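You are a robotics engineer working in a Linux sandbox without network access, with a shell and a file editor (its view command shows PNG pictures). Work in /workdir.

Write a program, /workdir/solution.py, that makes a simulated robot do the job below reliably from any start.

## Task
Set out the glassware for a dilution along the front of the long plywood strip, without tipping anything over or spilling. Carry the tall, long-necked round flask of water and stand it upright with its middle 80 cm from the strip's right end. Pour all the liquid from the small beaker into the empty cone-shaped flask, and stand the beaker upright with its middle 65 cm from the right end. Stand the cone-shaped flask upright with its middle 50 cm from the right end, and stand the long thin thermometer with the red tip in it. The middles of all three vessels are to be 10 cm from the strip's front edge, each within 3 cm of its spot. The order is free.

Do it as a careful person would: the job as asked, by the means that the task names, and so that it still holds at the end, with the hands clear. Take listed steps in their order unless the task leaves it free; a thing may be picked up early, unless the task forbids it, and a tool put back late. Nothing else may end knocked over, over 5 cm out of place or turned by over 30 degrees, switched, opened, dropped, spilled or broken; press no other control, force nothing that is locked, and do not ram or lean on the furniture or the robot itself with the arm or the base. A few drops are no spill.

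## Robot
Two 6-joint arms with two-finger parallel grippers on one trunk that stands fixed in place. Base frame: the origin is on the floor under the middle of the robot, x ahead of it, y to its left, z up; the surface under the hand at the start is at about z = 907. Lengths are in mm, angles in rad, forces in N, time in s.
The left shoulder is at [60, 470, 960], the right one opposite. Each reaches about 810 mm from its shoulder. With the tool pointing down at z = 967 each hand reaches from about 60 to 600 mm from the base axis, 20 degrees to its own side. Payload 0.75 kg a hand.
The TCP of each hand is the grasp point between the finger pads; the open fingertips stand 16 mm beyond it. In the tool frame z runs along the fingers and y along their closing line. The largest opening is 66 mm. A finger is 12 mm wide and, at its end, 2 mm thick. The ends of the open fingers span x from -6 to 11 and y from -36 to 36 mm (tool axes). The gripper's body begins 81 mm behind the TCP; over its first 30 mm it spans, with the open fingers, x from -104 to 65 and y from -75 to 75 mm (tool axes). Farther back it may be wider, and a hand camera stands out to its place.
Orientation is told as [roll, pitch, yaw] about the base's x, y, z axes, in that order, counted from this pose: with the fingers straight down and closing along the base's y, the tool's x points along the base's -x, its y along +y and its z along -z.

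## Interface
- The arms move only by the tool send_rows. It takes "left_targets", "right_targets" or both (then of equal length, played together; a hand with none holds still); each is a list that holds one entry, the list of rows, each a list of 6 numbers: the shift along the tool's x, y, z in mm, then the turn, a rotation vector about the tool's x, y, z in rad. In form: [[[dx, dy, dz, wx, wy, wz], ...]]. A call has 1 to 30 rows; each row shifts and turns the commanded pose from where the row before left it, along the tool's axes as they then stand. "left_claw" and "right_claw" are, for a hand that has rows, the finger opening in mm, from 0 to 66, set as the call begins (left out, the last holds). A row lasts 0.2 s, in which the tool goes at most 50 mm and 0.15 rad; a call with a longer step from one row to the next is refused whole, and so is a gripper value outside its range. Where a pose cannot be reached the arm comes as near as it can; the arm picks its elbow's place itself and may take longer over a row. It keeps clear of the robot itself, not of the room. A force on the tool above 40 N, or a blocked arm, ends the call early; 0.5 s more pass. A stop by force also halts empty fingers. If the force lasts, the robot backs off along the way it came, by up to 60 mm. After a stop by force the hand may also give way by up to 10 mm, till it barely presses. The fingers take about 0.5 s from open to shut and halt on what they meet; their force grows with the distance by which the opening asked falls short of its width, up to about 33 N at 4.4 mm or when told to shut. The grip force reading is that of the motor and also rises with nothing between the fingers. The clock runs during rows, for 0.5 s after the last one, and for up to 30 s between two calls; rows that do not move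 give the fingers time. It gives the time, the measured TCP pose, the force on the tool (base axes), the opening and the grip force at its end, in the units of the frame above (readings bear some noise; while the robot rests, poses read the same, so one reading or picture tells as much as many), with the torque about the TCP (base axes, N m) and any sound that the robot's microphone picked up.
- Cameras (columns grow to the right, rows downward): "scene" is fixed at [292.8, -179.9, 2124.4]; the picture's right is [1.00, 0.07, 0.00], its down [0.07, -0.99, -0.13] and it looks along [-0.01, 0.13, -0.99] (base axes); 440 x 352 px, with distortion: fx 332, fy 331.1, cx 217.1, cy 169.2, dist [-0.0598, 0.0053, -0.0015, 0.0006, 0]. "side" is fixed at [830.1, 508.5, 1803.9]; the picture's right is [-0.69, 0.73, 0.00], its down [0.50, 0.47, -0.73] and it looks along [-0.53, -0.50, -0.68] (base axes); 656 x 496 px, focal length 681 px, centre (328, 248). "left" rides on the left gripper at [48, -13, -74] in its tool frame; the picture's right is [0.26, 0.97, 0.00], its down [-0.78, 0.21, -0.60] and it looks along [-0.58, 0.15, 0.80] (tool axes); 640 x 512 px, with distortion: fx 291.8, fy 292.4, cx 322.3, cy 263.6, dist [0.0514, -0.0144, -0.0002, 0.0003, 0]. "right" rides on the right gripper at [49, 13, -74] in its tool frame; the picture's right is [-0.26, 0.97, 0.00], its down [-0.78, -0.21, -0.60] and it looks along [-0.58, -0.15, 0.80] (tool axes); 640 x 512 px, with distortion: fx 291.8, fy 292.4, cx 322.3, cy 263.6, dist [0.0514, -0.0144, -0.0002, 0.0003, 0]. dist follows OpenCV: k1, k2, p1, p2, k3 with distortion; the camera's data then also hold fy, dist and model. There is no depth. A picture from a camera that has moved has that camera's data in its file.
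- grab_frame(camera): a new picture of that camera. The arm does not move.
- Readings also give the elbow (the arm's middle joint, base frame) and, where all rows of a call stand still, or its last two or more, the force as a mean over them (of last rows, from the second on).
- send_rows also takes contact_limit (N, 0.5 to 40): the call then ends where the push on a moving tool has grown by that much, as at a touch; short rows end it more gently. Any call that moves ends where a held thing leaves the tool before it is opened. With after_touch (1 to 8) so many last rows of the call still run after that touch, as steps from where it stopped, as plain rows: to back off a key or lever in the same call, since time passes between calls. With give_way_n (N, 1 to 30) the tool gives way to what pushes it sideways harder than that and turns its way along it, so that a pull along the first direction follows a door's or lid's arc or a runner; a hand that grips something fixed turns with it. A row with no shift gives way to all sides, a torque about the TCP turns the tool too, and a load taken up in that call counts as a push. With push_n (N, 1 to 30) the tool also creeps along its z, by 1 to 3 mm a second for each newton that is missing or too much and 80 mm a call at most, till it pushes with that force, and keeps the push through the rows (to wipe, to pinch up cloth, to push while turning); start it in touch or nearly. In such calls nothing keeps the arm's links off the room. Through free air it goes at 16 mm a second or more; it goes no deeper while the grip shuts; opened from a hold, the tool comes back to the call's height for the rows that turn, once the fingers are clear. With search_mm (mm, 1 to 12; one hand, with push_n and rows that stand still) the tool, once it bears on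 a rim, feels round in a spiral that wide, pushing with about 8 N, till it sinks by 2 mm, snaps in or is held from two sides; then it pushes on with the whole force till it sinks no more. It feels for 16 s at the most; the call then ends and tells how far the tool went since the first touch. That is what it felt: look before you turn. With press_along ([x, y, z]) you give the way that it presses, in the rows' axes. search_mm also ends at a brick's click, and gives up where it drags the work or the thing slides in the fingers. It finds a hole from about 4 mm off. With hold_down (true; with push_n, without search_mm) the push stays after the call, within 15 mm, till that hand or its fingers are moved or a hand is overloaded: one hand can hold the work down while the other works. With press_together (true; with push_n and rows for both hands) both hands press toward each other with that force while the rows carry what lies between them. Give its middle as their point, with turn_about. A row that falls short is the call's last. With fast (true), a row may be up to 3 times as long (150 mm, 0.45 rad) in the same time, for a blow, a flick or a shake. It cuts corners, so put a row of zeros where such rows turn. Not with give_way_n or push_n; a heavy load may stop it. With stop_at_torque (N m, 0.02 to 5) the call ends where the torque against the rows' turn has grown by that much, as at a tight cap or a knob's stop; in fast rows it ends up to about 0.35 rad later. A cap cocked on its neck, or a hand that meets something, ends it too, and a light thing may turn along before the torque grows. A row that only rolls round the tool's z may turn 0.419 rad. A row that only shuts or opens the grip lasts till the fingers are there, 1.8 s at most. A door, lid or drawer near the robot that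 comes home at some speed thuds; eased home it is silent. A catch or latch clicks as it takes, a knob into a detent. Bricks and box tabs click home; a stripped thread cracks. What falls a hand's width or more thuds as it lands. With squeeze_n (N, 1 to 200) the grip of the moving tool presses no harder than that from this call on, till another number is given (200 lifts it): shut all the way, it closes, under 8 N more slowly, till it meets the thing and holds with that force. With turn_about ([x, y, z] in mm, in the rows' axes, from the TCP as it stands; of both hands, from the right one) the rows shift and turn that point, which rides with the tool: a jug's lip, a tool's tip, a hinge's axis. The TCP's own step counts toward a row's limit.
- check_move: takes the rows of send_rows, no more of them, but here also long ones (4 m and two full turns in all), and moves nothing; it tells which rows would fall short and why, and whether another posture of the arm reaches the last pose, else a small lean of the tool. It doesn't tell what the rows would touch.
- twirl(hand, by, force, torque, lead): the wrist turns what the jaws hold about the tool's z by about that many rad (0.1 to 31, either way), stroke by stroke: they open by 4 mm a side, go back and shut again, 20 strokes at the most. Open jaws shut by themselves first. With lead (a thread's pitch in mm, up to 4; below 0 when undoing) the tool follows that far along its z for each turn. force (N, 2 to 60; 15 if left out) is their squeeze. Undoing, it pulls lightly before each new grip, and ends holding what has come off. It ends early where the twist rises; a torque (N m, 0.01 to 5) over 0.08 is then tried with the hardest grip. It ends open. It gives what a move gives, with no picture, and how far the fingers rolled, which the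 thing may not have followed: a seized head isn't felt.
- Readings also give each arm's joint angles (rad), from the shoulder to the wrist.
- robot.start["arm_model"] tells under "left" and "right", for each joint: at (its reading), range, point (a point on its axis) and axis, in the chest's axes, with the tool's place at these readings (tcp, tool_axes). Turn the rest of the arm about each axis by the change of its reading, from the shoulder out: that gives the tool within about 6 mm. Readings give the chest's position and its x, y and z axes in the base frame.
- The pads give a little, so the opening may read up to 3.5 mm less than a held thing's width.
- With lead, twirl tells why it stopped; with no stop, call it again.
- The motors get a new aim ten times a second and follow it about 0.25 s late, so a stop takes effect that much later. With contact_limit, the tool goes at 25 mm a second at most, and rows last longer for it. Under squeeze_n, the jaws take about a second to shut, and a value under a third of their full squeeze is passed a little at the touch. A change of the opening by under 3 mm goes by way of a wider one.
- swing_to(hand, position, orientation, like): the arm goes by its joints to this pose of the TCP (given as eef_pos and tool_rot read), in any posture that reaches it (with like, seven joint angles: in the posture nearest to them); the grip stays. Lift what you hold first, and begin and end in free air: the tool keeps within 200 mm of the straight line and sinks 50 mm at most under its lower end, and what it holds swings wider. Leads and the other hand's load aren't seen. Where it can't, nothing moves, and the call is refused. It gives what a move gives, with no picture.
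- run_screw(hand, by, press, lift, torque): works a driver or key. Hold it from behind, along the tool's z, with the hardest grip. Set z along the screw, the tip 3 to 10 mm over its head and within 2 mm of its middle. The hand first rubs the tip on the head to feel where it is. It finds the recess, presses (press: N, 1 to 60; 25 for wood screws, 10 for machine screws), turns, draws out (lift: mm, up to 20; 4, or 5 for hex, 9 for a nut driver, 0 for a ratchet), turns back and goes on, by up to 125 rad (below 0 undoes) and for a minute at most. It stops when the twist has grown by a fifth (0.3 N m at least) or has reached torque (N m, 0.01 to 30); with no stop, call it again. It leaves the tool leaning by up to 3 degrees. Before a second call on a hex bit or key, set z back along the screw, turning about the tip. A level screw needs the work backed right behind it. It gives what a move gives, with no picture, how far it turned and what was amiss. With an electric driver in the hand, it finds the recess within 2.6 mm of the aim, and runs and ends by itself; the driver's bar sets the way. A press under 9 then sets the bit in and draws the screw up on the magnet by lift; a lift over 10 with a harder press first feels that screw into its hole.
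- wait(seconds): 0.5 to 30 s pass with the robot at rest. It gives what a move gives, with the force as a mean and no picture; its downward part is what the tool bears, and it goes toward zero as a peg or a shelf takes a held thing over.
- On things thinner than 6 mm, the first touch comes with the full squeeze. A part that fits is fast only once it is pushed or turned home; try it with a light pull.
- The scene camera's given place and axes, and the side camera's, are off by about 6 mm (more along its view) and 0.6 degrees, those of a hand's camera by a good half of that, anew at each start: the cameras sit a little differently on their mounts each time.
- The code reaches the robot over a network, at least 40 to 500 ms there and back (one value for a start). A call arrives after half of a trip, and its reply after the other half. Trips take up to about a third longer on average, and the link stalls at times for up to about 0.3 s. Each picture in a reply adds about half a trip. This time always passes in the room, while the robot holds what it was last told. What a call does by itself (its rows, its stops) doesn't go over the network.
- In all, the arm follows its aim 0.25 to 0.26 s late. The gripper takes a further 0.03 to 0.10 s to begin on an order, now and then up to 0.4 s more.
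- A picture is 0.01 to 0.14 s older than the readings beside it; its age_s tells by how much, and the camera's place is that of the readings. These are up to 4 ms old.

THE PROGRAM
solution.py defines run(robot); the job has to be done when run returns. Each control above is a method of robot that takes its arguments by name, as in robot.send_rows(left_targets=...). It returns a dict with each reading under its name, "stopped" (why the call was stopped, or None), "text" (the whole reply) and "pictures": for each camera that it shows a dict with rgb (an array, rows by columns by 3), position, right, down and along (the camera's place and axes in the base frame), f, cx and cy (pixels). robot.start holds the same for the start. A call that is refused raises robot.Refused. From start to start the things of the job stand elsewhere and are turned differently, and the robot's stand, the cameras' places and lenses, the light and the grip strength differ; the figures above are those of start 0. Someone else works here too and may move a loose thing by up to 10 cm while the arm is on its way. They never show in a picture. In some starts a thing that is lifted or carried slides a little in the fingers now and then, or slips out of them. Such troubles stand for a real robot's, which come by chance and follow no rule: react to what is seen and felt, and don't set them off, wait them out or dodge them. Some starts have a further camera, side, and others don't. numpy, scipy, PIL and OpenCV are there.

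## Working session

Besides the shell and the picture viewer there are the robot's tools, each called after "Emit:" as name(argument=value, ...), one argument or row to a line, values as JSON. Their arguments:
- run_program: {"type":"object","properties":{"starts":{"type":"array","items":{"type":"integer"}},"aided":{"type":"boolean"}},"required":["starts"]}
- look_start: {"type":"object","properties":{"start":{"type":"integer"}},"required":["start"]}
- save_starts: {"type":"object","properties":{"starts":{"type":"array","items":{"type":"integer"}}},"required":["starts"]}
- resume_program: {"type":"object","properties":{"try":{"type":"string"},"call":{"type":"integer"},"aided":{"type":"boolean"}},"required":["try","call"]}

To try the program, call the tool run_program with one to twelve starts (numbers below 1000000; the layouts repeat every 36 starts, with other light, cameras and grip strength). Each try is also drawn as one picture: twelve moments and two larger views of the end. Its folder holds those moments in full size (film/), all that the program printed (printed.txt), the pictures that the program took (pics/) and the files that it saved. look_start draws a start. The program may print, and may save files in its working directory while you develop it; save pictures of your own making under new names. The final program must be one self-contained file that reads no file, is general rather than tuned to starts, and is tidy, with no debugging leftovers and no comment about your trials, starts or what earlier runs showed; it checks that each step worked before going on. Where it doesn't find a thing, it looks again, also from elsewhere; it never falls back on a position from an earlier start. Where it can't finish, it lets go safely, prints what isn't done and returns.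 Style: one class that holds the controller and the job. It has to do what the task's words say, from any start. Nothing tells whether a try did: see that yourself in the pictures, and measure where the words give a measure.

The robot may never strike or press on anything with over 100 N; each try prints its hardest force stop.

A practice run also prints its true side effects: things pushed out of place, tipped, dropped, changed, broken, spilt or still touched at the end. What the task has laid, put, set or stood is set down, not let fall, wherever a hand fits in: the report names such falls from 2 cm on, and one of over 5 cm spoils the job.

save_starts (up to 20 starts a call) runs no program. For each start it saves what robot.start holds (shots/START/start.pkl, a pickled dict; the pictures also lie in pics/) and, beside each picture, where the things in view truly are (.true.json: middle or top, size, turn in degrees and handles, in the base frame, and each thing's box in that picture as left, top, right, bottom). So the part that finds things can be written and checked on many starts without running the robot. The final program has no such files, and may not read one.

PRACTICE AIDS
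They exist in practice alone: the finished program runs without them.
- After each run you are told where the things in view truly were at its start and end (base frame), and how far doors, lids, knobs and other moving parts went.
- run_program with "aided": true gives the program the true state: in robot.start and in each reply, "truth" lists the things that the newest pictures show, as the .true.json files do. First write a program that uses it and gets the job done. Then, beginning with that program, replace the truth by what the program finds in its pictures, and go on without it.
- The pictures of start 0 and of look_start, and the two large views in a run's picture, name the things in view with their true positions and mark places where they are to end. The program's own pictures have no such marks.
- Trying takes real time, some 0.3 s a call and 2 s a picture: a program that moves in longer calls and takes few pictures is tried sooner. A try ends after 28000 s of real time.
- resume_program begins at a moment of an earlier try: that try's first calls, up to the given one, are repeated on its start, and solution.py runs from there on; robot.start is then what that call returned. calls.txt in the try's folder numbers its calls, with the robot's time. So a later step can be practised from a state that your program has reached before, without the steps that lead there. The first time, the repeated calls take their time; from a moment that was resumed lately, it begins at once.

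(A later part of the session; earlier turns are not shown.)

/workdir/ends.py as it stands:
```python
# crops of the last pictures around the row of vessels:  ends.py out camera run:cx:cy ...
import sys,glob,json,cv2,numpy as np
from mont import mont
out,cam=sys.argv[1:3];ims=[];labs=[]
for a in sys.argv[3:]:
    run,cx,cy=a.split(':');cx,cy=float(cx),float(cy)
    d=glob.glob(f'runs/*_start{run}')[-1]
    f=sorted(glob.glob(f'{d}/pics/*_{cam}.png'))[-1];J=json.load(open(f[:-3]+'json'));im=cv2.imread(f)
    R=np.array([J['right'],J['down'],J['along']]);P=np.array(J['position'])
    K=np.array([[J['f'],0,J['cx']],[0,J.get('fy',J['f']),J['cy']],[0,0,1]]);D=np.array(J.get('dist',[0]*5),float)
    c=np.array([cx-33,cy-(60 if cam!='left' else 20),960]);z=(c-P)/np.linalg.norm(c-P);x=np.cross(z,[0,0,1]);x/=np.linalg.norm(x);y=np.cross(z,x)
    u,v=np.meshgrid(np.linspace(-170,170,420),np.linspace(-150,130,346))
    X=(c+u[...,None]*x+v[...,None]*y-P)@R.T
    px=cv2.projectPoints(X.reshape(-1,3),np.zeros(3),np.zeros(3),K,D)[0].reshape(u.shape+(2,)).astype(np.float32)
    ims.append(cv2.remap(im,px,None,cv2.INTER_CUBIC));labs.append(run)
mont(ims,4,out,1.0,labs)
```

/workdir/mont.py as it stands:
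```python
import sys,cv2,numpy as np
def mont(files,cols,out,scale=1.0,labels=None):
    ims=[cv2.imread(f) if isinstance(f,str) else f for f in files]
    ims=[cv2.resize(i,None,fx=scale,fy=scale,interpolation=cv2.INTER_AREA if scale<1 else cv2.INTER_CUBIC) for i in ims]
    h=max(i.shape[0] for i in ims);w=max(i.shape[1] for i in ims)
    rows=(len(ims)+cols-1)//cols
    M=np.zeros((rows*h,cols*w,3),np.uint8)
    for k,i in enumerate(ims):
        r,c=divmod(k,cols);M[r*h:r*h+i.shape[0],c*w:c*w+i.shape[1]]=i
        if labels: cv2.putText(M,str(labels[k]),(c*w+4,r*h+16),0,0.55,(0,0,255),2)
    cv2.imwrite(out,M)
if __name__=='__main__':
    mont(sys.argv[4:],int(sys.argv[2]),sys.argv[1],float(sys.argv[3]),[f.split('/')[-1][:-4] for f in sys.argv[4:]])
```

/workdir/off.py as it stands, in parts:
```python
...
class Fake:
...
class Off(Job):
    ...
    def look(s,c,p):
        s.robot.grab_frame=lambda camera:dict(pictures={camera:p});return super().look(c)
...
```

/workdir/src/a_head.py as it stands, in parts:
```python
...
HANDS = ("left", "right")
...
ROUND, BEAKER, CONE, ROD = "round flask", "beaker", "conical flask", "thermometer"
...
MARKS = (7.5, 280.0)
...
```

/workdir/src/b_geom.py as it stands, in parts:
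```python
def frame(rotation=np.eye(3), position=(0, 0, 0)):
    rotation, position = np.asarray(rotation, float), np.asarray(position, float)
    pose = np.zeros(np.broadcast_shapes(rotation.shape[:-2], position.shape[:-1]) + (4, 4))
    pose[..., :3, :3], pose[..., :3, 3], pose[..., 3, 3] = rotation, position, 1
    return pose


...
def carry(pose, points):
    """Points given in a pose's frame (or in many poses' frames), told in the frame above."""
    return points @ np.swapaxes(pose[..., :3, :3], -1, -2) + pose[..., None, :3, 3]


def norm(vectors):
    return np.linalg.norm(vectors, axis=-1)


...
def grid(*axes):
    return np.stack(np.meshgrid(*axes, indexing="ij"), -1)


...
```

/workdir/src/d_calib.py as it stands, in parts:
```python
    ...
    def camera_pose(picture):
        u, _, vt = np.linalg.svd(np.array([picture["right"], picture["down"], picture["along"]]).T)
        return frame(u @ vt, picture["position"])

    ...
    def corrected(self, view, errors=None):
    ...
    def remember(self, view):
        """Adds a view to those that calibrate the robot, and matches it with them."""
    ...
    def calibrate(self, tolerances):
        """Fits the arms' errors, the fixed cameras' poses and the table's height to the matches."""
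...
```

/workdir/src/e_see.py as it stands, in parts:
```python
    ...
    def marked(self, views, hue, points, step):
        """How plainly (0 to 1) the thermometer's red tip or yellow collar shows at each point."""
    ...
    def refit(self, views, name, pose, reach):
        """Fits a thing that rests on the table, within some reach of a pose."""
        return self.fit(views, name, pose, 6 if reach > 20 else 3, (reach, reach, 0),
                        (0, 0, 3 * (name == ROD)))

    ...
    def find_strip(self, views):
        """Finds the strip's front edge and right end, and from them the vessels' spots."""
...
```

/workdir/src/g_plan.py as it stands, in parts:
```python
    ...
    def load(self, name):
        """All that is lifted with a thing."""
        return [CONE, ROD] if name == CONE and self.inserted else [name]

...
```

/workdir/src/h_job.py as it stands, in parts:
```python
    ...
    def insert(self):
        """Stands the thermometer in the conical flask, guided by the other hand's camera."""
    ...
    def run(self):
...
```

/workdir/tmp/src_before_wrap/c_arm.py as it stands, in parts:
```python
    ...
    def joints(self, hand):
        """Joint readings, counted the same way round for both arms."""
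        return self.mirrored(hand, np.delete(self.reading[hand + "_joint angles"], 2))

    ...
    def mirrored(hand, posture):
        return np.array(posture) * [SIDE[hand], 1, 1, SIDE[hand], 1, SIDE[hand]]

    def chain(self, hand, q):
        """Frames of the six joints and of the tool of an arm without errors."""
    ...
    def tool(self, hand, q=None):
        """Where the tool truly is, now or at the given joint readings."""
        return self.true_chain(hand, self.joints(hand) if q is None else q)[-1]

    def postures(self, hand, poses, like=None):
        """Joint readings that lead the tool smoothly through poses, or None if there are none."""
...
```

Emit:
run_program(
  starts=[132,133,134,135,136,137,138,139,140,141,142,143],
  aided=false,
)

```text
start 132: the program ran to its end; ended at 341 s after 267 calls; force stops 0; side effects: none; picture: runs/019_start132/film.png
truly, at the start (base frame, mm): small beaker middle [369.0, 65.0, 944.0], turned -145.0 degrees; conical flask middle [364.0, -71.0, 979.0], turned -28.0 degrees; plywood front strip top [371.0, 65.0, 907.0], turned -90.0 degrees; measuring flask middle [403.0, 338.0, 1012.0], turned -152.0 degrees; lab thermometer middle [490.0, -286.0, 912.0], turned 11.0 degrees; white data connector middle [514.0, -468.0, 910.0], turned -85.0 degrees; paper label middle [651.0, 455.0, 921.0], turned -90.0 degrees
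truly, at the end (base frame, mm): small beaker middle [340.0, 75.0, 944.0], turned -160.0 degrees; conical flask middle [337.0, -77.0, 979.0], turned -24.0 degrees; plywood front strip top [371.0, 65.0, 907.0], turned -90.0 degrees; measuring flask middle [338.0, 224.0, 1012.0], turned 179.0 degrees; lab thermometer middle [327.0, -75.0, 1061.0], turned 174.0 degrees; white data connector middle [514.0, -468.0, 910.0], turned -85.0 degrees; paper label middle [651.0, 455.0, 921.0], turned -90.0 degrees
truly, parts that move: hotplate power switch turns from -12 (shut) to 12 (open) degrees: 12 at the start, 12 to 12 on the way, 12 at the end; stir knob turns from 0 (shut) to 270 (open) degrees: 0 at the start, 0 to 0 on the way, 0 at the end; heat knob turns from 0 (shut) to 270 (open) degrees: 0 at the start, 0 to 0 on the way, 0 at the end
Setback: the beaker has slid in the fingers
Setback: the beaker hangs too low in the fingers to pour from it
The glassware is set out.

start 133: the program ran to its end; ended at 537 s after 370 calls; force stops 0; side effects: none; picture: runs/019_start133/film.png
truly, at the start (base frame, mm): small beaker middle [444.0, 191.0, 944.0], turned 134.0 degrees; conical flask middle [434.0, -4.0, 979.0], turned -40.0 degrees; plywood front strip top [421.0, 115.0, 907.0], turned -90.0 degrees; measuring flask middle [354.0, 325.0, 1012.0], turned 113.0 degrees; lab thermometer middle [402.0, -269.0, 912.0], turned 7.0 degrees; white data connector middle [564.0, -418.0, 910.0], turned -85.0 degrees
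truly, at the end (base frame, mm): small beaker middle [389.0, 124.0, 944.0], turned 116.0 degrees; conical flask middle [388.0, -22.0, 979.0], turned -47.0 degrees; plywood front strip top [421.0, 115.0, 907.0], turned -90.0 degrees; measuring flask middle [384.0, 278.0, 1012.0], turned 110.0 degrees; lab thermometer middle [377.0, -24.0, 1061.0], turned 180.0 degrees; white data connector middle [564.0, -418.0, 910.0], turned -85.0 degrees
truly, parts that move: hotplate power switch turns from -12 (shut) to 12 (open) degrees: 12 at the start, 12 to 12 on the way, 12 at the end; stir knob turns from 0 (shut) to 270 (open) degrees: 0 at the start, 0 to 0 on the way, 0 at the end; heat knob turns from 0 (shut) to 270 (open) degrees: 0 at the start, 0 to 0 on the way, 0 at the end
Setback: not where it was: conical flask
Setback: the beaker has slid in the fingers
Setback: the beaker hangs too low in the fingers to pour from it
Setback: a move ended early: stopped in row 8 (right hand): the held thing left the tool; the commanded pose is now the measured one
The glassware is set out.

start 134: the program ran to its end; ended at 391 s after 233 calls; force stops 0; side effects: none; picture: runs/019_start134/film.png
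truly, at the start (base frame, mm): small beaker middle [400.0, 0.0, 944.0], turned 90.0 degrees; conical flask middle [391.0, -201.0, 979.0], turned 139.0 degrees; plywood front strip top [371.0, 65.0, 907.0], turned -90.0 degrees; measuring flask middle [433.0, 220.0, 1012.0], turned -73.0 degrees; lab thermometer middle [453.0, -314.0, 912.0], turned -177.0 degrees; white data connector middle [514.0, -468.0, 910.0], turned -85.0 degrees; paper label middle [651.0, 455.0, 921.0], turned -90.0 degrees
truly, at the end (base frame, mm): small beaker middle [342.0, 77.0, 944.0], turned 92.0 degrees; conical flask middle [340.0, -73.0, 979.0], turned 159.0 degrees; plywood front strip top [371.0, 65.0, 907.0], turned -90.0 degrees; measuring flask middle [336.0, 226.0, 1012.0], turned -75.0 degrees; lab thermometer middle [331.0, -79.0, 1060.0], turned -164.0 degrees; white data connector middle [514.0, -468.0, 910.0], turned -85.0 degrees; paper label middle [651.0, 455.0, 921.0], turned -90.0 degrees
truly, parts that move: stir knob turns from 0 (shut) to 270 (open) degrees: 0 at the start, 0 to 0 on the way, 0 at the end; heat knob turns from 0 (shut) to 270 (open) degrees: 0 at the start, 0 to 0 on the way, 0 at the end; hotplate power switch turns from -12 (shut) to 12 (open) degrees: 12 at the start, 12 to 12 on the way, 12 at the end; clamp jaw turns from -3 (shut) to 25 (open) degrees: -0.8 at the start, -0.8 to -0.8 on the way, -0.8 at the end
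The glassware is set out.

start 135: the program ran to its end; ended at 314 s after 263 calls; force stops 0; side effects: none; picture: runs/019_start135/film.png
truly, at the start (base frame, mm): small beaker middle [419.0, 68.0, 944.0], turned -154.0 degrees; conical flask middle [371.0, -140.0, 979.0], turned -117.0 degrees; plywood front strip top [371.0, 65.0, 907.0], turned -90.0 degrees; measuring flask middle [319.0, 321.0, 1012.0], turned -36.0 degrees; lab thermometer middle [348.0, -307.0, 912.0], turned -4.0 degrees; white data connector middle [514.0, -468.0, 910.0], turned -85.0 degrees; paper label middle [651.0, 455.0, 921.0], turned -90.0 degrees
truly, at the end (base frame, mm): small beaker middle [339.0, 76.0, 944.0], turned -157.0 degrees; conical flask middle [339.0, -74.0, 979.0], turned -104.0 degrees; plywood front strip top [371.0, 65.0, 907.0], turned -90.0 degrees; measuring flask middle [339.0, 228.0, 1012.0], turned -43.0 degrees; lab thermometer middle [330.0, -68.0, 1061.0], turned 142.0 degrees; white data connector middle [514.0, -468.0, 910.0], turned -85.0 degrees; paper label middle [651.0, 455.0, 921.0], turned -90.0 degrees
truly, parts that move: hotplate power switch turns from -12 (shut) to 12 (open) degrees: 12 at the start, 12 to 12 on the way, 12 at the end; stir knob turns from 0 (shut) to 270 (open) degrees: 0 at the start, 0 to 0 on the way, 0 at the end; heat knob turns from 0 (shut) to 270 (open) degrees: 0 at the start, 0 to 0 on the way, 0 at the end; clamp jaw turns from -3 (shut) to 25 (open) degrees: -0.8 at the start, -0.8 to -0.8 on the way, -0.8 at the end
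The glassware is set out.

start 136: the program ran to its end; ended at 333 s after 221 calls; force stops 0; side effects: none; picture: runs/019_start136/film.png
truly, at the start (base frame, mm): small beaker middle [528.0, 159.0, 944.0], turned -128.0 degrees; conical flask middle [476.0, -27.0, 979.0], turned 108.0 degrees; plywood front strip top [421.0, 115.0, 907.0], turned -90.0 degrees; measuring flask middle [360.0, 354.0, 1012.0], turned 125.0 degrees; lab thermometer middle [376.0, -273.0, 912.0], turned 110.0 degrees; white data connector middle [564.0, -418.0, 910.0], turned -85.0 degrees
truly, at the end (base frame, mm): small beaker middle [392.0, 125.0, 944.0], turned 167.0 degrees; conical flask middle [392.0, -26.0, 979.0], turned 121.0 degrees; plywood front strip top [421.0, 115.0, 907.0], turned -90.0 degrees; measuring flask middle [390.0, 275.0, 1012.0], turned 110.0 degrees; lab thermometer middle [390.0, -37.0, 1060.0], turned -103.0 degrees; white data connector middle [564.0, -418.0, 910.0], turned -85.0 degrees
truly, parts that move: stir knob turns from 0 (shut) to 270 (open) degrees: 0 at the start, 0 to 0 on the way, 0 at the end; heat knob turns from 0 (shut) to 270 (open) degrees: 0 at the start, 0 to 0 on the way, 0 at the end; hotplate power switch turns from -12 (shut) to 12 (open) degrees: 12 at the start, 12 to 12 on the way, 12 at the end
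The glassware is set out.

start 137: the program ran to its end; ended at 296 s after 230 calls; force stops 0; side effects: none; picture: runs/019_start137/film.png
truly, at the start (base frame, mm): small beaker middle [306.0, 119.0, 944.0], turned -95.0 degrees; conical flask middle [360.0, -121.0, 979.0], turned 101.0 degrees; plywood front strip top [371.0, 115.0, 907.0], turned -90.0 degrees; measuring flask middle [456.0, 409.0, 1012.0], turned -112.0 degrees; lab thermometer middle [381.0, -316.0, 912.0], turned 51.0 degrees; white data connector middle [514.0, -418.0, 910.0], turned -85.0 degrees; paper label middle [651.0, 505.0, 921.0], turned -90.0 degrees
truly, at the end (base frame, mm): small beaker middle [339.0, 123.0, 944.0], turned -157.0 degrees; conical flask middle [340.0, -25.0, 979.0], turned 111.0 degrees; plywood front strip top [371.0, 115.0, 907.0], turned -90.0 degrees; measuring flask middle [342.0, 276.0, 1012.0], turned -139.0 degrees; lab thermometer middle [347.0, -32.0, 1061.0], turned -36.0 degrees; white data connector middle [514.0, -418.0, 910.0], turned -85.0 degrees; paper label middle [651.0, 505.0, 921.0], turned -90.0 degrees
truly, parts that move: hotplate power switch turns from -12 (shut) to 12 (open) degrees: 12 at the start, 12 to 12 on the way, 12 at the end; stir knob turns from 0 (shut) to 270 (open) degrees: 0 at the start, 0 to 0 on the way, 0 at the end; heat knob turns from 0 (shut) to 270 (open) degrees: 0 at the start, 0 to 0 on the way, 0 at the end; clamp jaw turns from -3 (shut) to 25 (open) degrees: -0.8 at the start, -0.8 to -0.8 on the way, -0.8 at the end
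The glassware is set out.

start 138: the program ran to its end; ended at 405 s after 277 calls; force stops 0; side effects: none; picture: runs/019_start138/film.png
truly, at the start (base frame, mm): small beaker middle [368.0, 162.0, 944.0], turned -5.0 degrees; conical flask middle [354.0, -7.0, 979.0], turned -29.0 degrees; plywood front strip top [371.0, 115.0, 907.0], turned -90.0 degrees; measuring flask middle [365.0, 406.0, 1012.0], turned -61.0 degrees; lab thermometer middle [473.0, -181.0, 912.0], turned -92.0 degrees; white data connector middle [514.0, -418.0, 910.0], turned -85.0 degrees; paper label middle [651.0, 505.0, 921.0], turned -90.0 degrees
truly, at the end (base frame, mm): small beaker middle [341.0, 125.0, 944.0], turned -16.0 degrees; conical flask middle [339.0, -26.0, 979.0], turned -23.0 degrees; plywood front strip top [371.0, 115.0, 907.0], turned -90.0 degrees; measuring flask middle [337.0, 278.0, 1012.0], turned -85.0 degrees; lab thermometer middle [333.0, -17.0, 1054.0], turned 131.0 degrees; white data connector middle [514.0, -418.0, 910.0], turned -85.0 degrees; paper label middle [651.0, 505.0, 921.0], turned -90.0 degrees
truly, parts that move: hotplate power switch turns from -12 (shut) to 12 (open) degrees: 12 at the start, 12 to 12 on the way, 12 at the end; stir knob turns from 0 (shut) to 270 (open) degrees: 0 at the start, 0 to 0 on the way, 0 at the end; heat knob turns from 0 (shut) to 270 (open) degrees: 0 at the start, 0 to 0 on the way, 0 at the end
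Setback: the beaker has slid in the fingers
Setback: the beaker hangs too low in the fingers to pour from it
Setback: the conical flask has slid in the fingers
The glassware is set out.

start 139: the program ran to its end; ended at 334 s after 270 calls; force stops 0; side effects: none; picture: runs/019_start139/film.png
truly, at the start (base frame, mm): small beaker middle [434.0, -18.0, 944.0], turned -17.0 degrees; conical flask middle [518.0, -187.0, 979.0], turned -132.0 degrees; plywood front strip top [471.0, 65.0, 907.0], turned -90.0 degrees; measuring flask middle [542.0, 338.0, 1012.0], turned 22.0 degrees; lab thermometer middle [423.0, -327.0, 912.0], turned -92.0 degrees; white data connector middle [614.0, -468.0, 910.0], turned -85.0 degrees
truly, at the end (base frame, mm): small beaker middle [439.0, 78.0, 944.0], turned -24.0 degrees; conical flask middle [439.0, -72.0, 979.0], turned -116.0 degrees; plywood front strip top [471.0, 65.0, 907.0], turned -90.0 degrees; measuring flask middle [436.0, 228.0, 1012.0], turned -1.0 degrees; lab thermometer middle [439.0, -83.0, 1060.0], turned -78.0 degrees; white data connector middle [614.0, -468.0, 910.0], turned -85.0 degrees
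truly, parts that move: hotplate power switch turns from -12 (shut) to 12 (open) degrees: 12 at the start, 12 to 12 on the way, 12 at the end; heat knob turns from 0 (shut) to 270 (open) degrees: 0 at the start, 0 to 0 on the way, 0 at the end; stir knob turns from 0 (shut) to 270 (open) degrees: 0 at the start, 0 to 0 on the way, 0 at the end; clamp jaw turns from -3 (shut) to 25 (open) degrees: -0.8 at the start, -0.8 to -0.8 on the way, -0.8 at the end
Setback: not where it was: thermometer
The glassware is set out.

start 140: the program ran to its end; ended at 329 s after 222 calls; force stops 0; side effects: none; picture: runs/019_start140/film.png
truly, at the start (base frame, mm): small beaker middle [429.0, 226.0, 944.0], turned 109.0 degrees; conical flask middle [411.0, -44.0, 979.0], turned -66.0 degrees; plywood front strip top [421.0, 215.0, 907.0], turned -90.0 degrees; measuring flask middle [462.0, 377.0, 1012.0], turned -38.0 degrees; lab thermometer middle [392.0, -232.0, 912.0], turned 40.0 degrees; white data connector middle [564.0, -318.0, 910.0], turned -85.0 degrees
truly, at the end (base frame, mm): small beaker middle [388.0, 224.0, 944.0], turned 64.0 degrees; conical flask middle [391.0, 74.0, 979.0], turned -59.0 degrees; plywood front strip top [421.0, 215.0, 907.0], turned -90.0 degrees; measuring flask middle [388.0, 379.0, 1012.0], turned -37.0 degrees; lab thermometer middle [402.0, 74.0, 1059.0], turned -5.0 degrees; white data connector middle [564.0, -318.0, 910.0], turned -85.0 degrees
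truly, parts that move: stir knob turns from 0 (shut) to 270 (open) degrees: 0 at the start, 0 to 0 on the way, 0 at the end; hotplate power switch turns from -12 (shut) to 12 (open) degrees: 12 at the start, 12 to 12 on the way, 12 at the end; heat knob turns from 0 (shut) to 270 (open) degrees: 0 at the start, 0 to 0 on the way, 0 at the end
The glassware is set out.

start 141: the program ran to its end; ended at 365 s after 228 calls; force stops 0; side effects: none; picture: runs/019_start141/film.png
truly, at the start (base frame, mm): small beaker middle [486.0, 149.0, 944.0], turned -79.0 degrees; conical flask middle [371.0, -99.0, 979.0], turned -143.0 degrees; plywood front strip top [371.0, 65.0, 907.0], turned -90.0 degrees; measuring flask middle [454.0, 389.0, 1012.0], turned 78.0 degrees; lab thermometer middle [392.0, -277.0, 912.0], turned -14.0 degrees; white data connector middle [514.0, -468.0, 910.0], turned -85.0 degrees; paper label middle [651.0, 455.0, 921.0], turned -90.0 degrees
truly, at the end (base frame, mm): small beaker middle [339.0, 73.0, 944.0], turned -142.0 degrees; conical flask middle [340.0, -73.0, 979.0], turned -132.0 degrees; plywood front strip top [371.0, 65.0, 907.0], turned -90.0 degrees; measuring flask middle [339.0, 226.0, 1012.0], turned 53.0 degrees; lab thermometer middle [330.0, -74.0, 1061.0], turned -176.0 degrees; white data connector middle [514.0, -468.0, 910.0], turned -85.0 degrees; paper label middle [651.0, 455.0, 921.0], turned -90.0 degrees
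truly, parts that move: stir knob turns from 0 (shut) to 270 (open) degrees: 0 at the start, 0 to 0 on the way, 0 at the end; heat knob turns from 0 (shut) to 270 (open) degrees: 0 at the start, 0 to 0 on the way, 0 at the end; hotplate power switch turns from -12 (shut) to 12 (open) degrees: 12 at the start, 12 to 12 on the way, 12 at the end
The glassware is set out.

start 142: the program ran to its end; ended at 319 s after 228 calls; force stops 0; side effects: none; picture: runs/019_start142/film.png
truly, at the start (base frame, mm): small beaker middle [357.0, 60.0, 944.0], turned 10.0 degrees; conical flask middle [484.0, -95.0, 979.0], turned -66.0 degrees; plywood front strip top [371.0, 65.0, 907.0], turned -90.0 degrees; measuring flask middle [387.0, 211.0, 1012.0], turned -94.0 degrees; lab thermometer middle [370.0, -328.0, 912.0], turned -81.0 degrees; white data connector middle [514.0, -468.0, 910.0], turned -85.0 degrees; paper label middle [651.0, 455.0, 921.0], turned -90.0 degrees
truly, at the end (base frame, mm): small beaker middle [341.0, 78.0, 944.0], turned 6.0 degrees; conical flask middle [339.0, -73.0, 979.0], turned -47.0 degrees; plywood front strip top [371.0, 65.0, 907.0], turned -90.0 degrees; measuring flask middle [337.0, 230.0, 1012.0], turned -93.0 degrees; lab thermometer middle [329.0, -69.0, 1060.0], turned 153.0 degrees; white data connector middle [514.0, -468.0, 910.0], turned -85.0 degrees; paper label middle [651.0, 455.0, 921.0], turned -90.0 degrees
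truly, parts that move: stir knob turns from 0 (shut) to 270 (open) degrees: 0 at the start, 0 to 0 on the way, 0 at the end; heat knob turns from 0 (shut) to 270 (open) degrees: 0 at the start, 0 to 0 on the way, 0 at the end; hotplate power switch turns from -12 (shut) to 12 (open) degrees: 12 at the start, 12 to 12 on the way, 12 at the end; clamp jaw turns from -3 (shut) to 25 (open) degrees: -0.8 at the start, -0.8 to -0.8 on the way, -0.8 at the end
The glassware is set out.

start 143: the program ran to its end; ended at 344 s after 221 calls; force stops 0; side effects: none; picture: runs/019_start143/film.png
truly, at the start (base frame, mm): small beaker middle [406.0, 27.0, 944.0], turned -97.0 degrees; conical flask middle [364.0, -98.0, 979.0], turned 129.0 degrees; plywood front strip top [371.0, 65.0, 907.0], turned -90.0 degrees; measuring flask middle [378.0, 358.0, 1012.0], turned -123.0 degrees; lab thermometer middle [410.0, -330.0, 912.0], turned -107.0 degrees; white data connector middle [514.0, -468.0, 910.0], turned -85.0 degrees; paper label middle [651.0, 455.0, 921.0], turned -90.0 degrees
truly, at the end (base frame, mm): small beaker middle [340.0, 76.0, 944.0], turned -121.0 degrees; conical flask middle [338.0, -77.0, 979.0], turned 137.0 degrees; plywood front strip top [371.0, 65.0, 907.0], turned -90.0 degrees; measuring flask middle [340.0, 229.0, 1012.0], turned -140.0 degrees; lab thermometer middle [335.0, -66.0, 1060.0], turned 95.0 degrees; white data connector middle [514.0, -468.0, 910.0], turned -85.0 degrees; paper label middle [651.0, 455.0, 921.0], turned -90.0 degrees
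truly, parts that move: stir knob turns from 0 (shut) to 270 (open) degrees: 0 at the start, 0 to 0 on the way, 0 at the end; heat knob turns from 0 (shut) to 270 (open) degrees: 0 at the start, 0 to 0 on the way, 0 at the end; hotplate power switch turns from -12 (shut) to 12 (open) degrees: 12 at the start, 12 to 12 on the way, 12 at the end
The glassware is set out.
```

```bash
cd /workdir && tail -32 runs/019_start138/calls.txt | cut -c1-120 | paste - - - - ; ls runs/019_start138/pics/*.png | tail -24 | xargs -n1 basename | paste -s; ls runs/019_start138/film | paste -s
A="132:371:65 133:421:115 134:371:65 135:371:65 136:421:115 137:371:115 138:371:115 139:471:65 140:421:215 141:371:65 142:371:65 143:371:65"
python ends.py tmp/e_side.png side $A; python ends.py tmp/e_right.png right $A
```

```text
246 370.1 s send_rows	247 370.4 s grab_frame	248 370.8 s grab_frame	249 371.2 s grab_frame
250 371.6 s grab_frame	251 374.9 s send_rows	252 375.2 s grab_frame	253 375.6 s grab_frame
254 376.1 s grab_frame	255 376.5 s grab_frame	256 379.9 s send_rows	257 380.2 s grab_frame
258 380.6 s grab_frame	259 381.0 s grab_frame	260 381.4 s grab_frame	261 386.0 s send_rows
262 387.8 s send_rows	263 389.4 s send_rows	264 393.9 s send_rows	265 394.2 s grab_frame
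266 394.6 s grab_frame	267 395.0 s grab_frame	268 395.5 s grab_frame	269 398.6 s send_rows
270 398.9 s grab_frame	271 399.4 s grab_frame	272 401.9 s send_rows	273 402.2 s grab_frame
274 402.6 s grab_frame	275 403.1 s grab_frame	276 403.5 s grab_frame	277 405.2 s send_rows
267_left.png	268_right.png	274_scene.png	275_right.png	276_left.png	277_side.png	279_scene.png	280_right.png	281_left.png	282_side.png	284_scene.png	285_right.png	286_left.png	287_side.png	292_scene.png	293_right.png	294_left.png	295_side.png	297_left.png	298_right.png	300_left.png	301_right.png	302_scene.png	303_side.png
00_0s.png	01_32s.png	02_88s.png	03_105s.png	04_141s.png	05_180s.png	06_225s.png	07_273s.png	08_322s.png	09_370s.png	10_380s.png	11_405s.png
```

View /workdir/tmp/e_side.png

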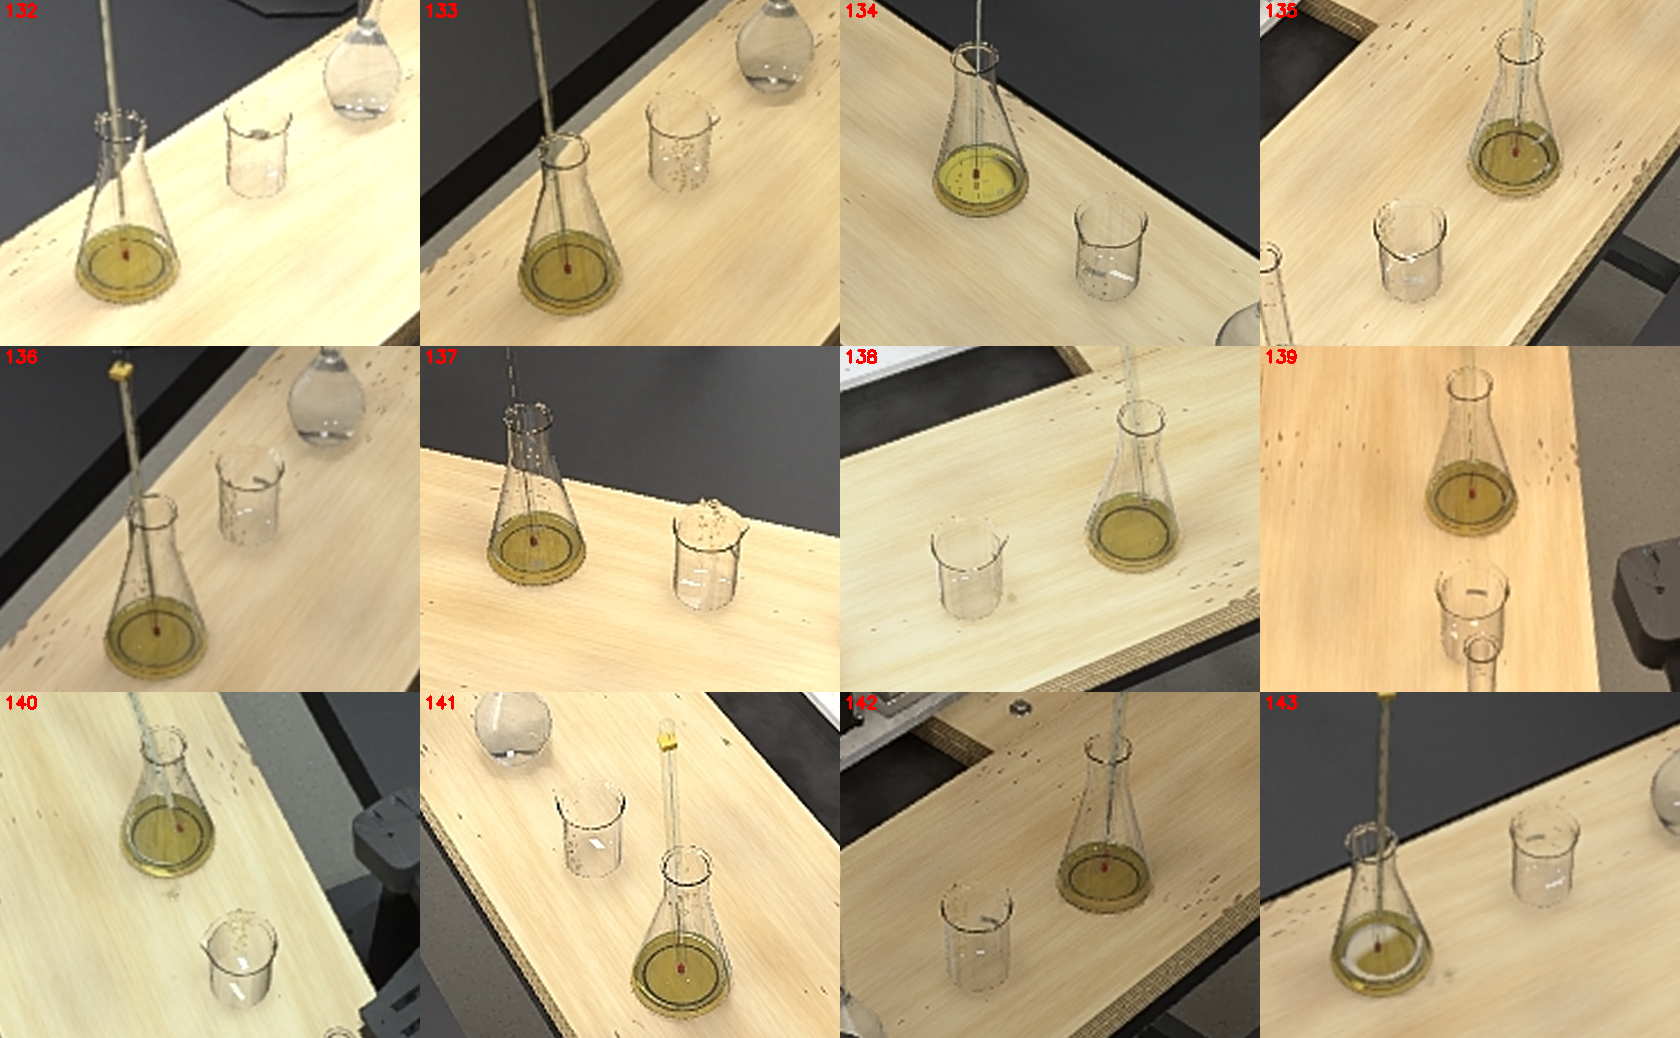

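```bash
cd /workdir && cat > zoom.py <<'E'
# zoom.py out cols x y z halfw halfh pxpermm files...
import sys,json,cv2,numpy as np
from mont import mont
out=sys.argv[1];cols=int(sys.argv[2]);c=np.array(list(map(float,sys.argv[3:6])));hw,hh,s=map(float,sys.argv[6:9]);ims=[]
for f in sys.argv[9:]:
    J=json.load(open(f[:-3]+'json'));im=cv2.imread(f)
    R=np.array([J['right'],J['down'],J['along']]);P=np.array(J['position'])
    K=np.array([[J['f'],0,J['cx']],[0,J.get('fy',J['f']),J['cy']],[0,0,1]]);D=np.array(J.get('dist',[0]*5),float)
    z=(c-P)/np.linalg.norm(c-P);x=np.cross(z,[0,0,1]);x/=np.linalg.norm(x);y=np.cross(z,x)
    u,v=np.meshgrid(np.arange(-hw,hw,1/s),np.arange(-hh,hh,1/s))
    X=(c+u[...,None]*x+v[...,None]*y-P)@R.T
    px=cv2.projectPoints(X.reshape(-1,3),np.zeros(3),np.zeros(3),K,D)[0].reshape(u.shape+(2,)).astype(np.float32)
    ims.append(cv2.remap(im,px,None,cv2.INTER_CUBIC))
mont(ims,cols,out,1.0,[f.split('/')[-1][:-4] for f in sys.argv[9:]])
E
P=runs/019_start138/pics; python zoom.py tmp/a.png 7 339 -26 1090 85 210 1.4 $P/276_left.png $P/281_left.png $P/286_left.png $P/294_left.png $P/293_right.png $P/298_right.png $P/303_side.png
```

```text
(no output)
```

View /workdir/tmp/a.png

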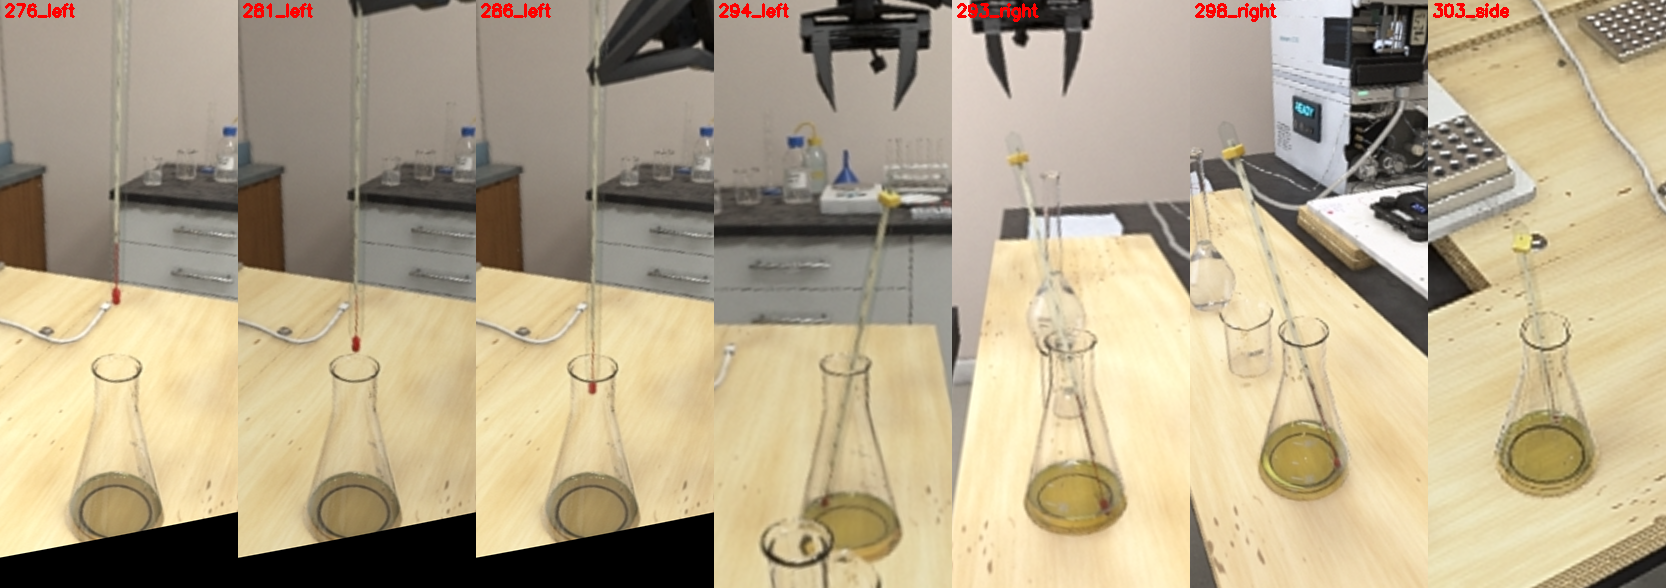

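```bash
cd /workdir && cat off.py; cat runs/019_start138/pics/294_left.json; echo; ls runs/019_start138/pics/*.png | head -22 | xargs -n1 basename | paste -s; ls shots | paste -s
```

```text
"""offline harness: job,views,log = replay(run)"""
import pickle,sys,os,numpy as np,cv2,importlib
import solution as S
from solution import *
from mont import mont
np.set_printoptions(suppress=True,linewidth=200,precision=2)
class Fake:
    Refused=Exception
    def __init__(s,start): s.start=start
def loadlog(run,keep=None):
    L=pickle.load(open(run+'/log.pkl','rb'))
    for k,r in enumerate(L):
        if keep is not None and k and k not in keep: r['pictures']={}
        for p in r.get('pictures',{}).values():
            if 'png' in p: p['rgb']=cv2.imdecode(p.pop('png'),1)
    return L
class Off(Job):
    verbose=False
    def look(s,c,p):
        s.robot.grab_frame=lambda camera:dict(pictures={camera:p});return super().look(c)
    def trace(s,*a):
        if s.verbose: print(*[round(x,2) if isinstance(x,float) else x for x in a])
def replay(run,keep=None,recal=False,ncal=18,stride=1):
    L=loadlog(run,keep);job=Off(Fake(L[0]));V=[]
    for k,r in enumerate(L):
        if 't' in r: job.reading=r
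        for c,p in r.get('pictures',{}).items():
            v=job.look(c,p);v.call=k;v.truth={o['name']:o for o in r.get('truth',[])};v.reading=job.reading;V.append(v)
    if recal or not os.path.exists(run+'/cal.pkl'):
        for v in (V[:4]+V[4::stride])[:ncal]: job.remember(v)
        job.calibrate(np.r_[np.geomspace(0.2, 0.003, 14), [0.003] * 3])
        c=dict(errors=job.errors,table=job.table,slack={v.camera: v.slack for v in job.views if v.camera not in HANDS})
        if not recal: pickle.dump(c,open(run+'/cal.pkl','wb'))
    else:
        c=pickle.load(open(run+'/cal.pkl','rb'));job.errors=c['errors'];job.table=c['table'];job.views=V[:18]
    for v in V:
        if v.camera in c['slack']: v.slack=c['slack'][v.camera]
        v.pose=job.corrected(v)
    return job,V,L
def upright(job,v,c,w,h,res):
    a=unit(c-v.pose[:3,3]);r=unit(np.cross(a,UP));d=np.cross(a,r)
    X,Y=np.meshgrid((np.arange(w)-w/2)*res,(np.arange(h)-h/2)*res)
    im=cv2.remap(v.rgb,job.project(v,c+X[...,None]*r+Y[...,None]*d).astype(np.float32),None,cv2.INTER_CUBIC)
    def f(P):
        q=P-v.pose[:3,3];s=norm(c-v.pose[:3,3])/(q@a)/res;return np.stack([q@r*s+w/2,q@d*s+h/2],-1)
    return im[...,::-1].copy(),f
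TN={ROUND:'measuring flask',BEAKER:'small beaker',CONE:'conical flask',ROD:'lab thermometer'}
def state(job,run,call,L=None):
    """restore the job's beliefs as of a call"""
    ex=pickle.load(open(run+'/cal.pkl','rb'))['extra']
    e=[x for x in ex if x['call']>=call][0]
    job.place=dict(e['place']);job.goal=e['goal'];job.strip=e['strip'];job.lost=set(e['lost']);job.poured=e['poured'];job.inserted=e['inserted'];job.held=e['held'] and SimpleNamespace(**e['held'])
    if L: job.reading=[r for r in L[:call+1] if 't' in r][-1]
def at(V,*calls): return [v for v in V if v.call in calls]
def draw(job,v,name,pose,im,f,col=(0,0,255)):
    p,_,s=job.contour(v,name,pose[None]);ok=job.in_sight(v,p,job.project(v,p))[0]
    for x,o in zip(f(p[0])[s[0]>0],ok[s[0]>0]): cv2.circle(im,tuple((x*16).astype(int)),14,col if o else (255,0,0),-1,cv2.LINE_AA,4)
def groups(path,want=lambda g:True):
    D=pickle.load(open(path,'rb'));job=Off(Fake(D['start']));c=D['cal'];job.errors=c['errors'];job.table=c['table']
    T0=D['groups'][0]['truth']
    A=np.array([T0[TN[n]]['centre'][:2] for n in THINGS]);B=np.array([(D['found'][n]@[0,0,job.height(n)/2,1])[:2] for n in THINGS])
    a=(A-A.mean(0))@[1,1j];b=(B-B.mean(0))@[1,1j];z=(b@a.conj())/(a@a.conj())
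    def conv(p): w=z*((np.array(p[:2])-A.mean(0))@[1,1j]);return np.r_[B.mean(0)+[w.real,w.imag],p[2]-907+job.table]
    for g in D['groups']:
        if not want(g): continue
        V=[]
        for cam,p,reading,k in g['pics']:
            job.reading=reading;v=job.look(cam,dict(p,rgb=cv2.imdecode(p['png'],1)));v.call=k
            if cam in c['slack']: v.slack=c['slack'][cam];v.pose=job.corrected(v)
            V.append(v)
        e=g['state'];job.goal=e['goal'];job.strip=e['strip'];job.lost=set();job.poured=e['poured'];job.inserted=e['inserted'];job.held=e['held'] and SimpleNamespace(**e['held'])
        job.place={};g['mid']={}
        for n in THINGS:
            t=g['truth'][TN[n]];p=g['mid'][n]=conv(t['centre'])
            job.place[n]=frame(position=[*p[:2],job.table]) if n!=ROD else frame(attitude(t['yaw']*DEG,0),np.r_[p[:2],job.table+4.5]-150*heading(np.array(t['yaw']*DEG)))
        if g['truth'][TN[ROD]]['centre'][2]>1000 and not job.held: job.inserted=True
        yield job,V,g
{"position": [313.5, 474.3, 1254.9], "right": [0.9599, 0.2538, -0.1194], "down": [0.2293, -0.4652, 0.855], "along": [0.1614, -0.8481, -0.5047], "f": 291.8, "cx": 322.3, "cy": 263.6, "fy": 292.4, "dist": [0.0514, -0.0144, -0.0002, 0.0003, 0], "model": "radial", "age_s": 0.1}
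000_left.png	000_right.png	000_scene.png	000_side.png	001_scene.png	002_right.png	003_left.png	004_side.png	007_left.png	008_right.png	013_left.png	014_right.png	018_left.png	019_right.png	023_left.png	024_right.png	028_left.png	029_right.png	033_left.png	034_right.png	037_left.png	039_right.png
0	1	10	11	12	13	14	15	16	17	18	19	2	20	21	22	23	24	25	26	27	28	29	3	30	31	32	33	34	35	36	37	38	39	4	5	6	7	8	9
```

```bash
cd /workdir && export OMP_NUM_THREADS=1 OPENBLAS_NUM_THREADS=1 && cat > un.py <<'E'
"""rebuild the views of an unaided run from its pictures"""
from off import *
import glob,json,lib
def rebuild(run,keep=lambda n,N:True):
    s,_=lib.load(int(run.split('start')[1])%36);job=Off(Fake(s));lim=job.limits;job.limits=lim+[-1,1]
    M={h:np.linalg.inv(job.chain(h,job.joints(h))[-1])@job.camera_pose(s['pictures'][h]) for h in HANDS}
    F=sorted(glob.glob(run+'/pics/*.png'))[4:];P=[]
    for f in F:
        n,c=os.path.basename(f)[:-4].split('_');p=json.load(open(f[:-3]+'json'));q=None
        if c in HANDS: q=job.postures(c,job.camera_pose(p)@np.linalg.inv(M[c]))
        P.append((int(n),c,p,f,None if q is None else q[0]))
    V=[];job.limits=lim
    for k,(n,c,p,f,_) in enumerate(P):
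        if k>=18 and not keep(n,P[-1][0]): continue
        job.reading=dict(s)
        for h in HANDS: job.reading[h+'_joint angles']=np.insert(job.mirrored(h,min((x for x in P if x[1]==h and x[4] is not None),key=lambda x:abs(x[0]-n))[4]),2,0)
        v=job.look(c,dict(p,rgb=cv2.imread(f)[...,::-1]));v.call=n;v.reading=job.reading;V.append(v)
    cf=run+'/ucal.pkl'
    if not os.path.exists(cf):
        for v in V[:18]: job.remember(v)
        job.calibrate(np.r_[np.geomspace(0.2,0.003,14),[0.003]*3]);job.find_strip(V[:18])
        pickle.dump(dict(errors=job.errors,table=job.table,strip=job.strip,goal=job.goal,slack={v.camera:v.slack for v in job.views if v.camera not in HANDS}),open(cf,'wb'))
    c=pickle.load(open(cf,'rb'));job.errors,job.table,job.strip,job.goal=c['errors'],c['table'],c['strip'],c['goal'];job.views=V[:18]
    for v in V:
        if v.camera in c['slack']: v.slack=c['slack'][v.camera]
        v.pose=job.corrected(v)
    return job,V
def bursts(V):
    G=[]
    for v in V:
        if G and v.call==G[-1][-1].call+1: G[-1].append(v)
        else: G.append([v])
    return G
E
cat > t20.py <<'E'
from un import *
import multiprocessing as mp
def marks(job,views,R,Z):
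    out=[]
    for hue,reach in enumerate(R):
        a=np.arange(-reach,reach+1,3);pts=grid(a,a,MARKS[hue]+np.arange(*Z,3)).reshape(-1,3)
        out.append(job.marked(views,hue,carry(job.place[CONE],pts),3).max())
    return np.array(out)
def one(run):
    job,V=rebuild(run,lambda n,N:n>N-110)
    G=[g for g in bursts(V[18:]) if len(g)==4 and all(job.tool(h,g[0].q[h])[2,3]>1150 and abs(job.tool(h,g[0].q[h])[1,3])>250 for h in HANDS)]
    job.place[CONE],_=job.refit(G[-1],CONE,frame(position=job.goal[CONE]),20)
    o=run[-3:]
    for g in [G[0]]+[g for g in G if g[0].call>V[-1].call-13]:
        o+=f' | {g[0].call}'
        for vv in (g,[v for v in g if v.camera!='side']):
            a,b=marks(job,vv,(27,48),(-3,7)),marks(job,vv,(39,63),(-15,7));o+=' %.2f>%.2f'%(a.prod(),b.prod())
    return o
if __name__=='__main__':
    with mp.Pool(2) as p:
        for r in p.imap(one,sorted(glob.glob('runs/01[789]_*'))[::-1]): print(r,flush=True)
E
timeout 570 python t20.py
```

```text
143 | 147 0.03>0.03 0.04>0.05 | 243 0.52>0.52 0.59>0.59
142 | 155 0.03>0.04 0.04>0.06 | 247 0.57>0.57 0.53>0.53
141 | 150 0.03>0.05 0.04>0.06 | 248 0.64>0.65 0.62>0.62
140 | 154 0.04>0.05 0.07>0.08 | 245 0.61>0.62 0.65>0.65
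139 | 210 0.02>0.04 0.03>0.05 | 288 0.65>0.65 0.63>0.63
138 | 200 0.03>0.03 0.05>0.06 | 292 0.30>0.38 0.36>0.47 | 300 0.32>0.40 0.39>0.52
137 | 152 0.04>0.05 0.07>0.07 | 248 0.59>0.59 0.61>0.61
136 | 154 0.03>0.05 0.05>0.07 | 243 0.56>0.57 0.58>0.58
135 | 189 0.02>0.03 0.03>0.04 | 282 0.60>0.61 0.58>0.58
134 | 162 0.03>0.04 0.06>0.07 | 254 0.41>0.42 0.38>0.39
133 | 295 0.03>0.04 0.05>0.06 | 391 0.54>0.54 0.50>0.50
132 | 189 0.03>0.03 0.04>0.05 | 286 0.63>0.63 0.61>0.61
131 | 157 0.02>0.02 0.04>0.04 | 246 0.61>0.61 0.57>0.57
130 | 149 0.04>0.04 0.04>0.05 | 246 0.57>0.57 0.51>0.51
129 | 191 0.05>0.05 0.04>0.06 | 286 0.44>0.44 0.37>0.37
128 | 153 0.03>0.04 0.03>0.04 | 248 0.42>0.42 0.39>0.39
127 | 155 0.04>0.06 0.05>0.08 | 250 0.59>0.60 0.50>0.50
126 | 236 0.04>0.05 0.07>0.09 | 316 0.54>0.54 0.60>0.60
125 | 154 0.02>0.03 0.05>0.07 | 248 0.59>0.59 0.51>0.51
124 | 150 0.02>0.05 0.04>0.06 | 248 0.58>0.58 0.56>0.56
123 | 150 0.03>0.04 0.04>0.06 | 247 0.43>0.43 0.36>0.36
122 | 196 0.04>0.05 0.05>0.08 | 293 0.64>0.64 0.64>0.64
121 | 157 0.03>0.04 0.04>0.05 | 256 0.57>0.57 0.56>0.56
120 | 173 0.01>0.03 0.03>0.06 | 269 0.53>0.53 0.55>0.55
119 | 191 0.04>0.05 0.06>0.08 | 277 0.64>0.64 0.67>0.67
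118 | 164 0.02>0.03 0.03>0.04 | 256 0.56>0.56 0.63>0.63
117 | 198 0.02>0.03 0.04>0.06 | 290 0.59>0.60 0.55>0.55
116 | 161 0.02>0.03 0.04>0.07 | 256 0.59>0.60 0.54>0.54
115 | 149 0.03>0.04 0.06>0.07 | 254 0.52>0.52 0.51>0.51
114 | 186 0.07>0.08 0.08>0.10 | 275 0.69>0.69 0.66>0.66
113 | 199 0.07>0.11 0.07>0.09 | 291 0.67>0.67 0.64>0.64
112 | 192 0.03>0.03 0.04>0.04 | 282 0.47>0.47 0.54>0.54
111 | 152 0.04>0.06 0.05>0.07 | 248 0.63>0.63 0.61>0.61
110 | 193 0.04>0.04 0.05>0.06 | 293 0.51>0.51 0.56>0.56
109 | 155 0.02>0.03 0.04>0.05 | 254 0.58>0.58 0.54>0.54
108 | 151 0.03>0.04 0.04>0.05 | 240 0.41>0.41 0.41>0.41
```

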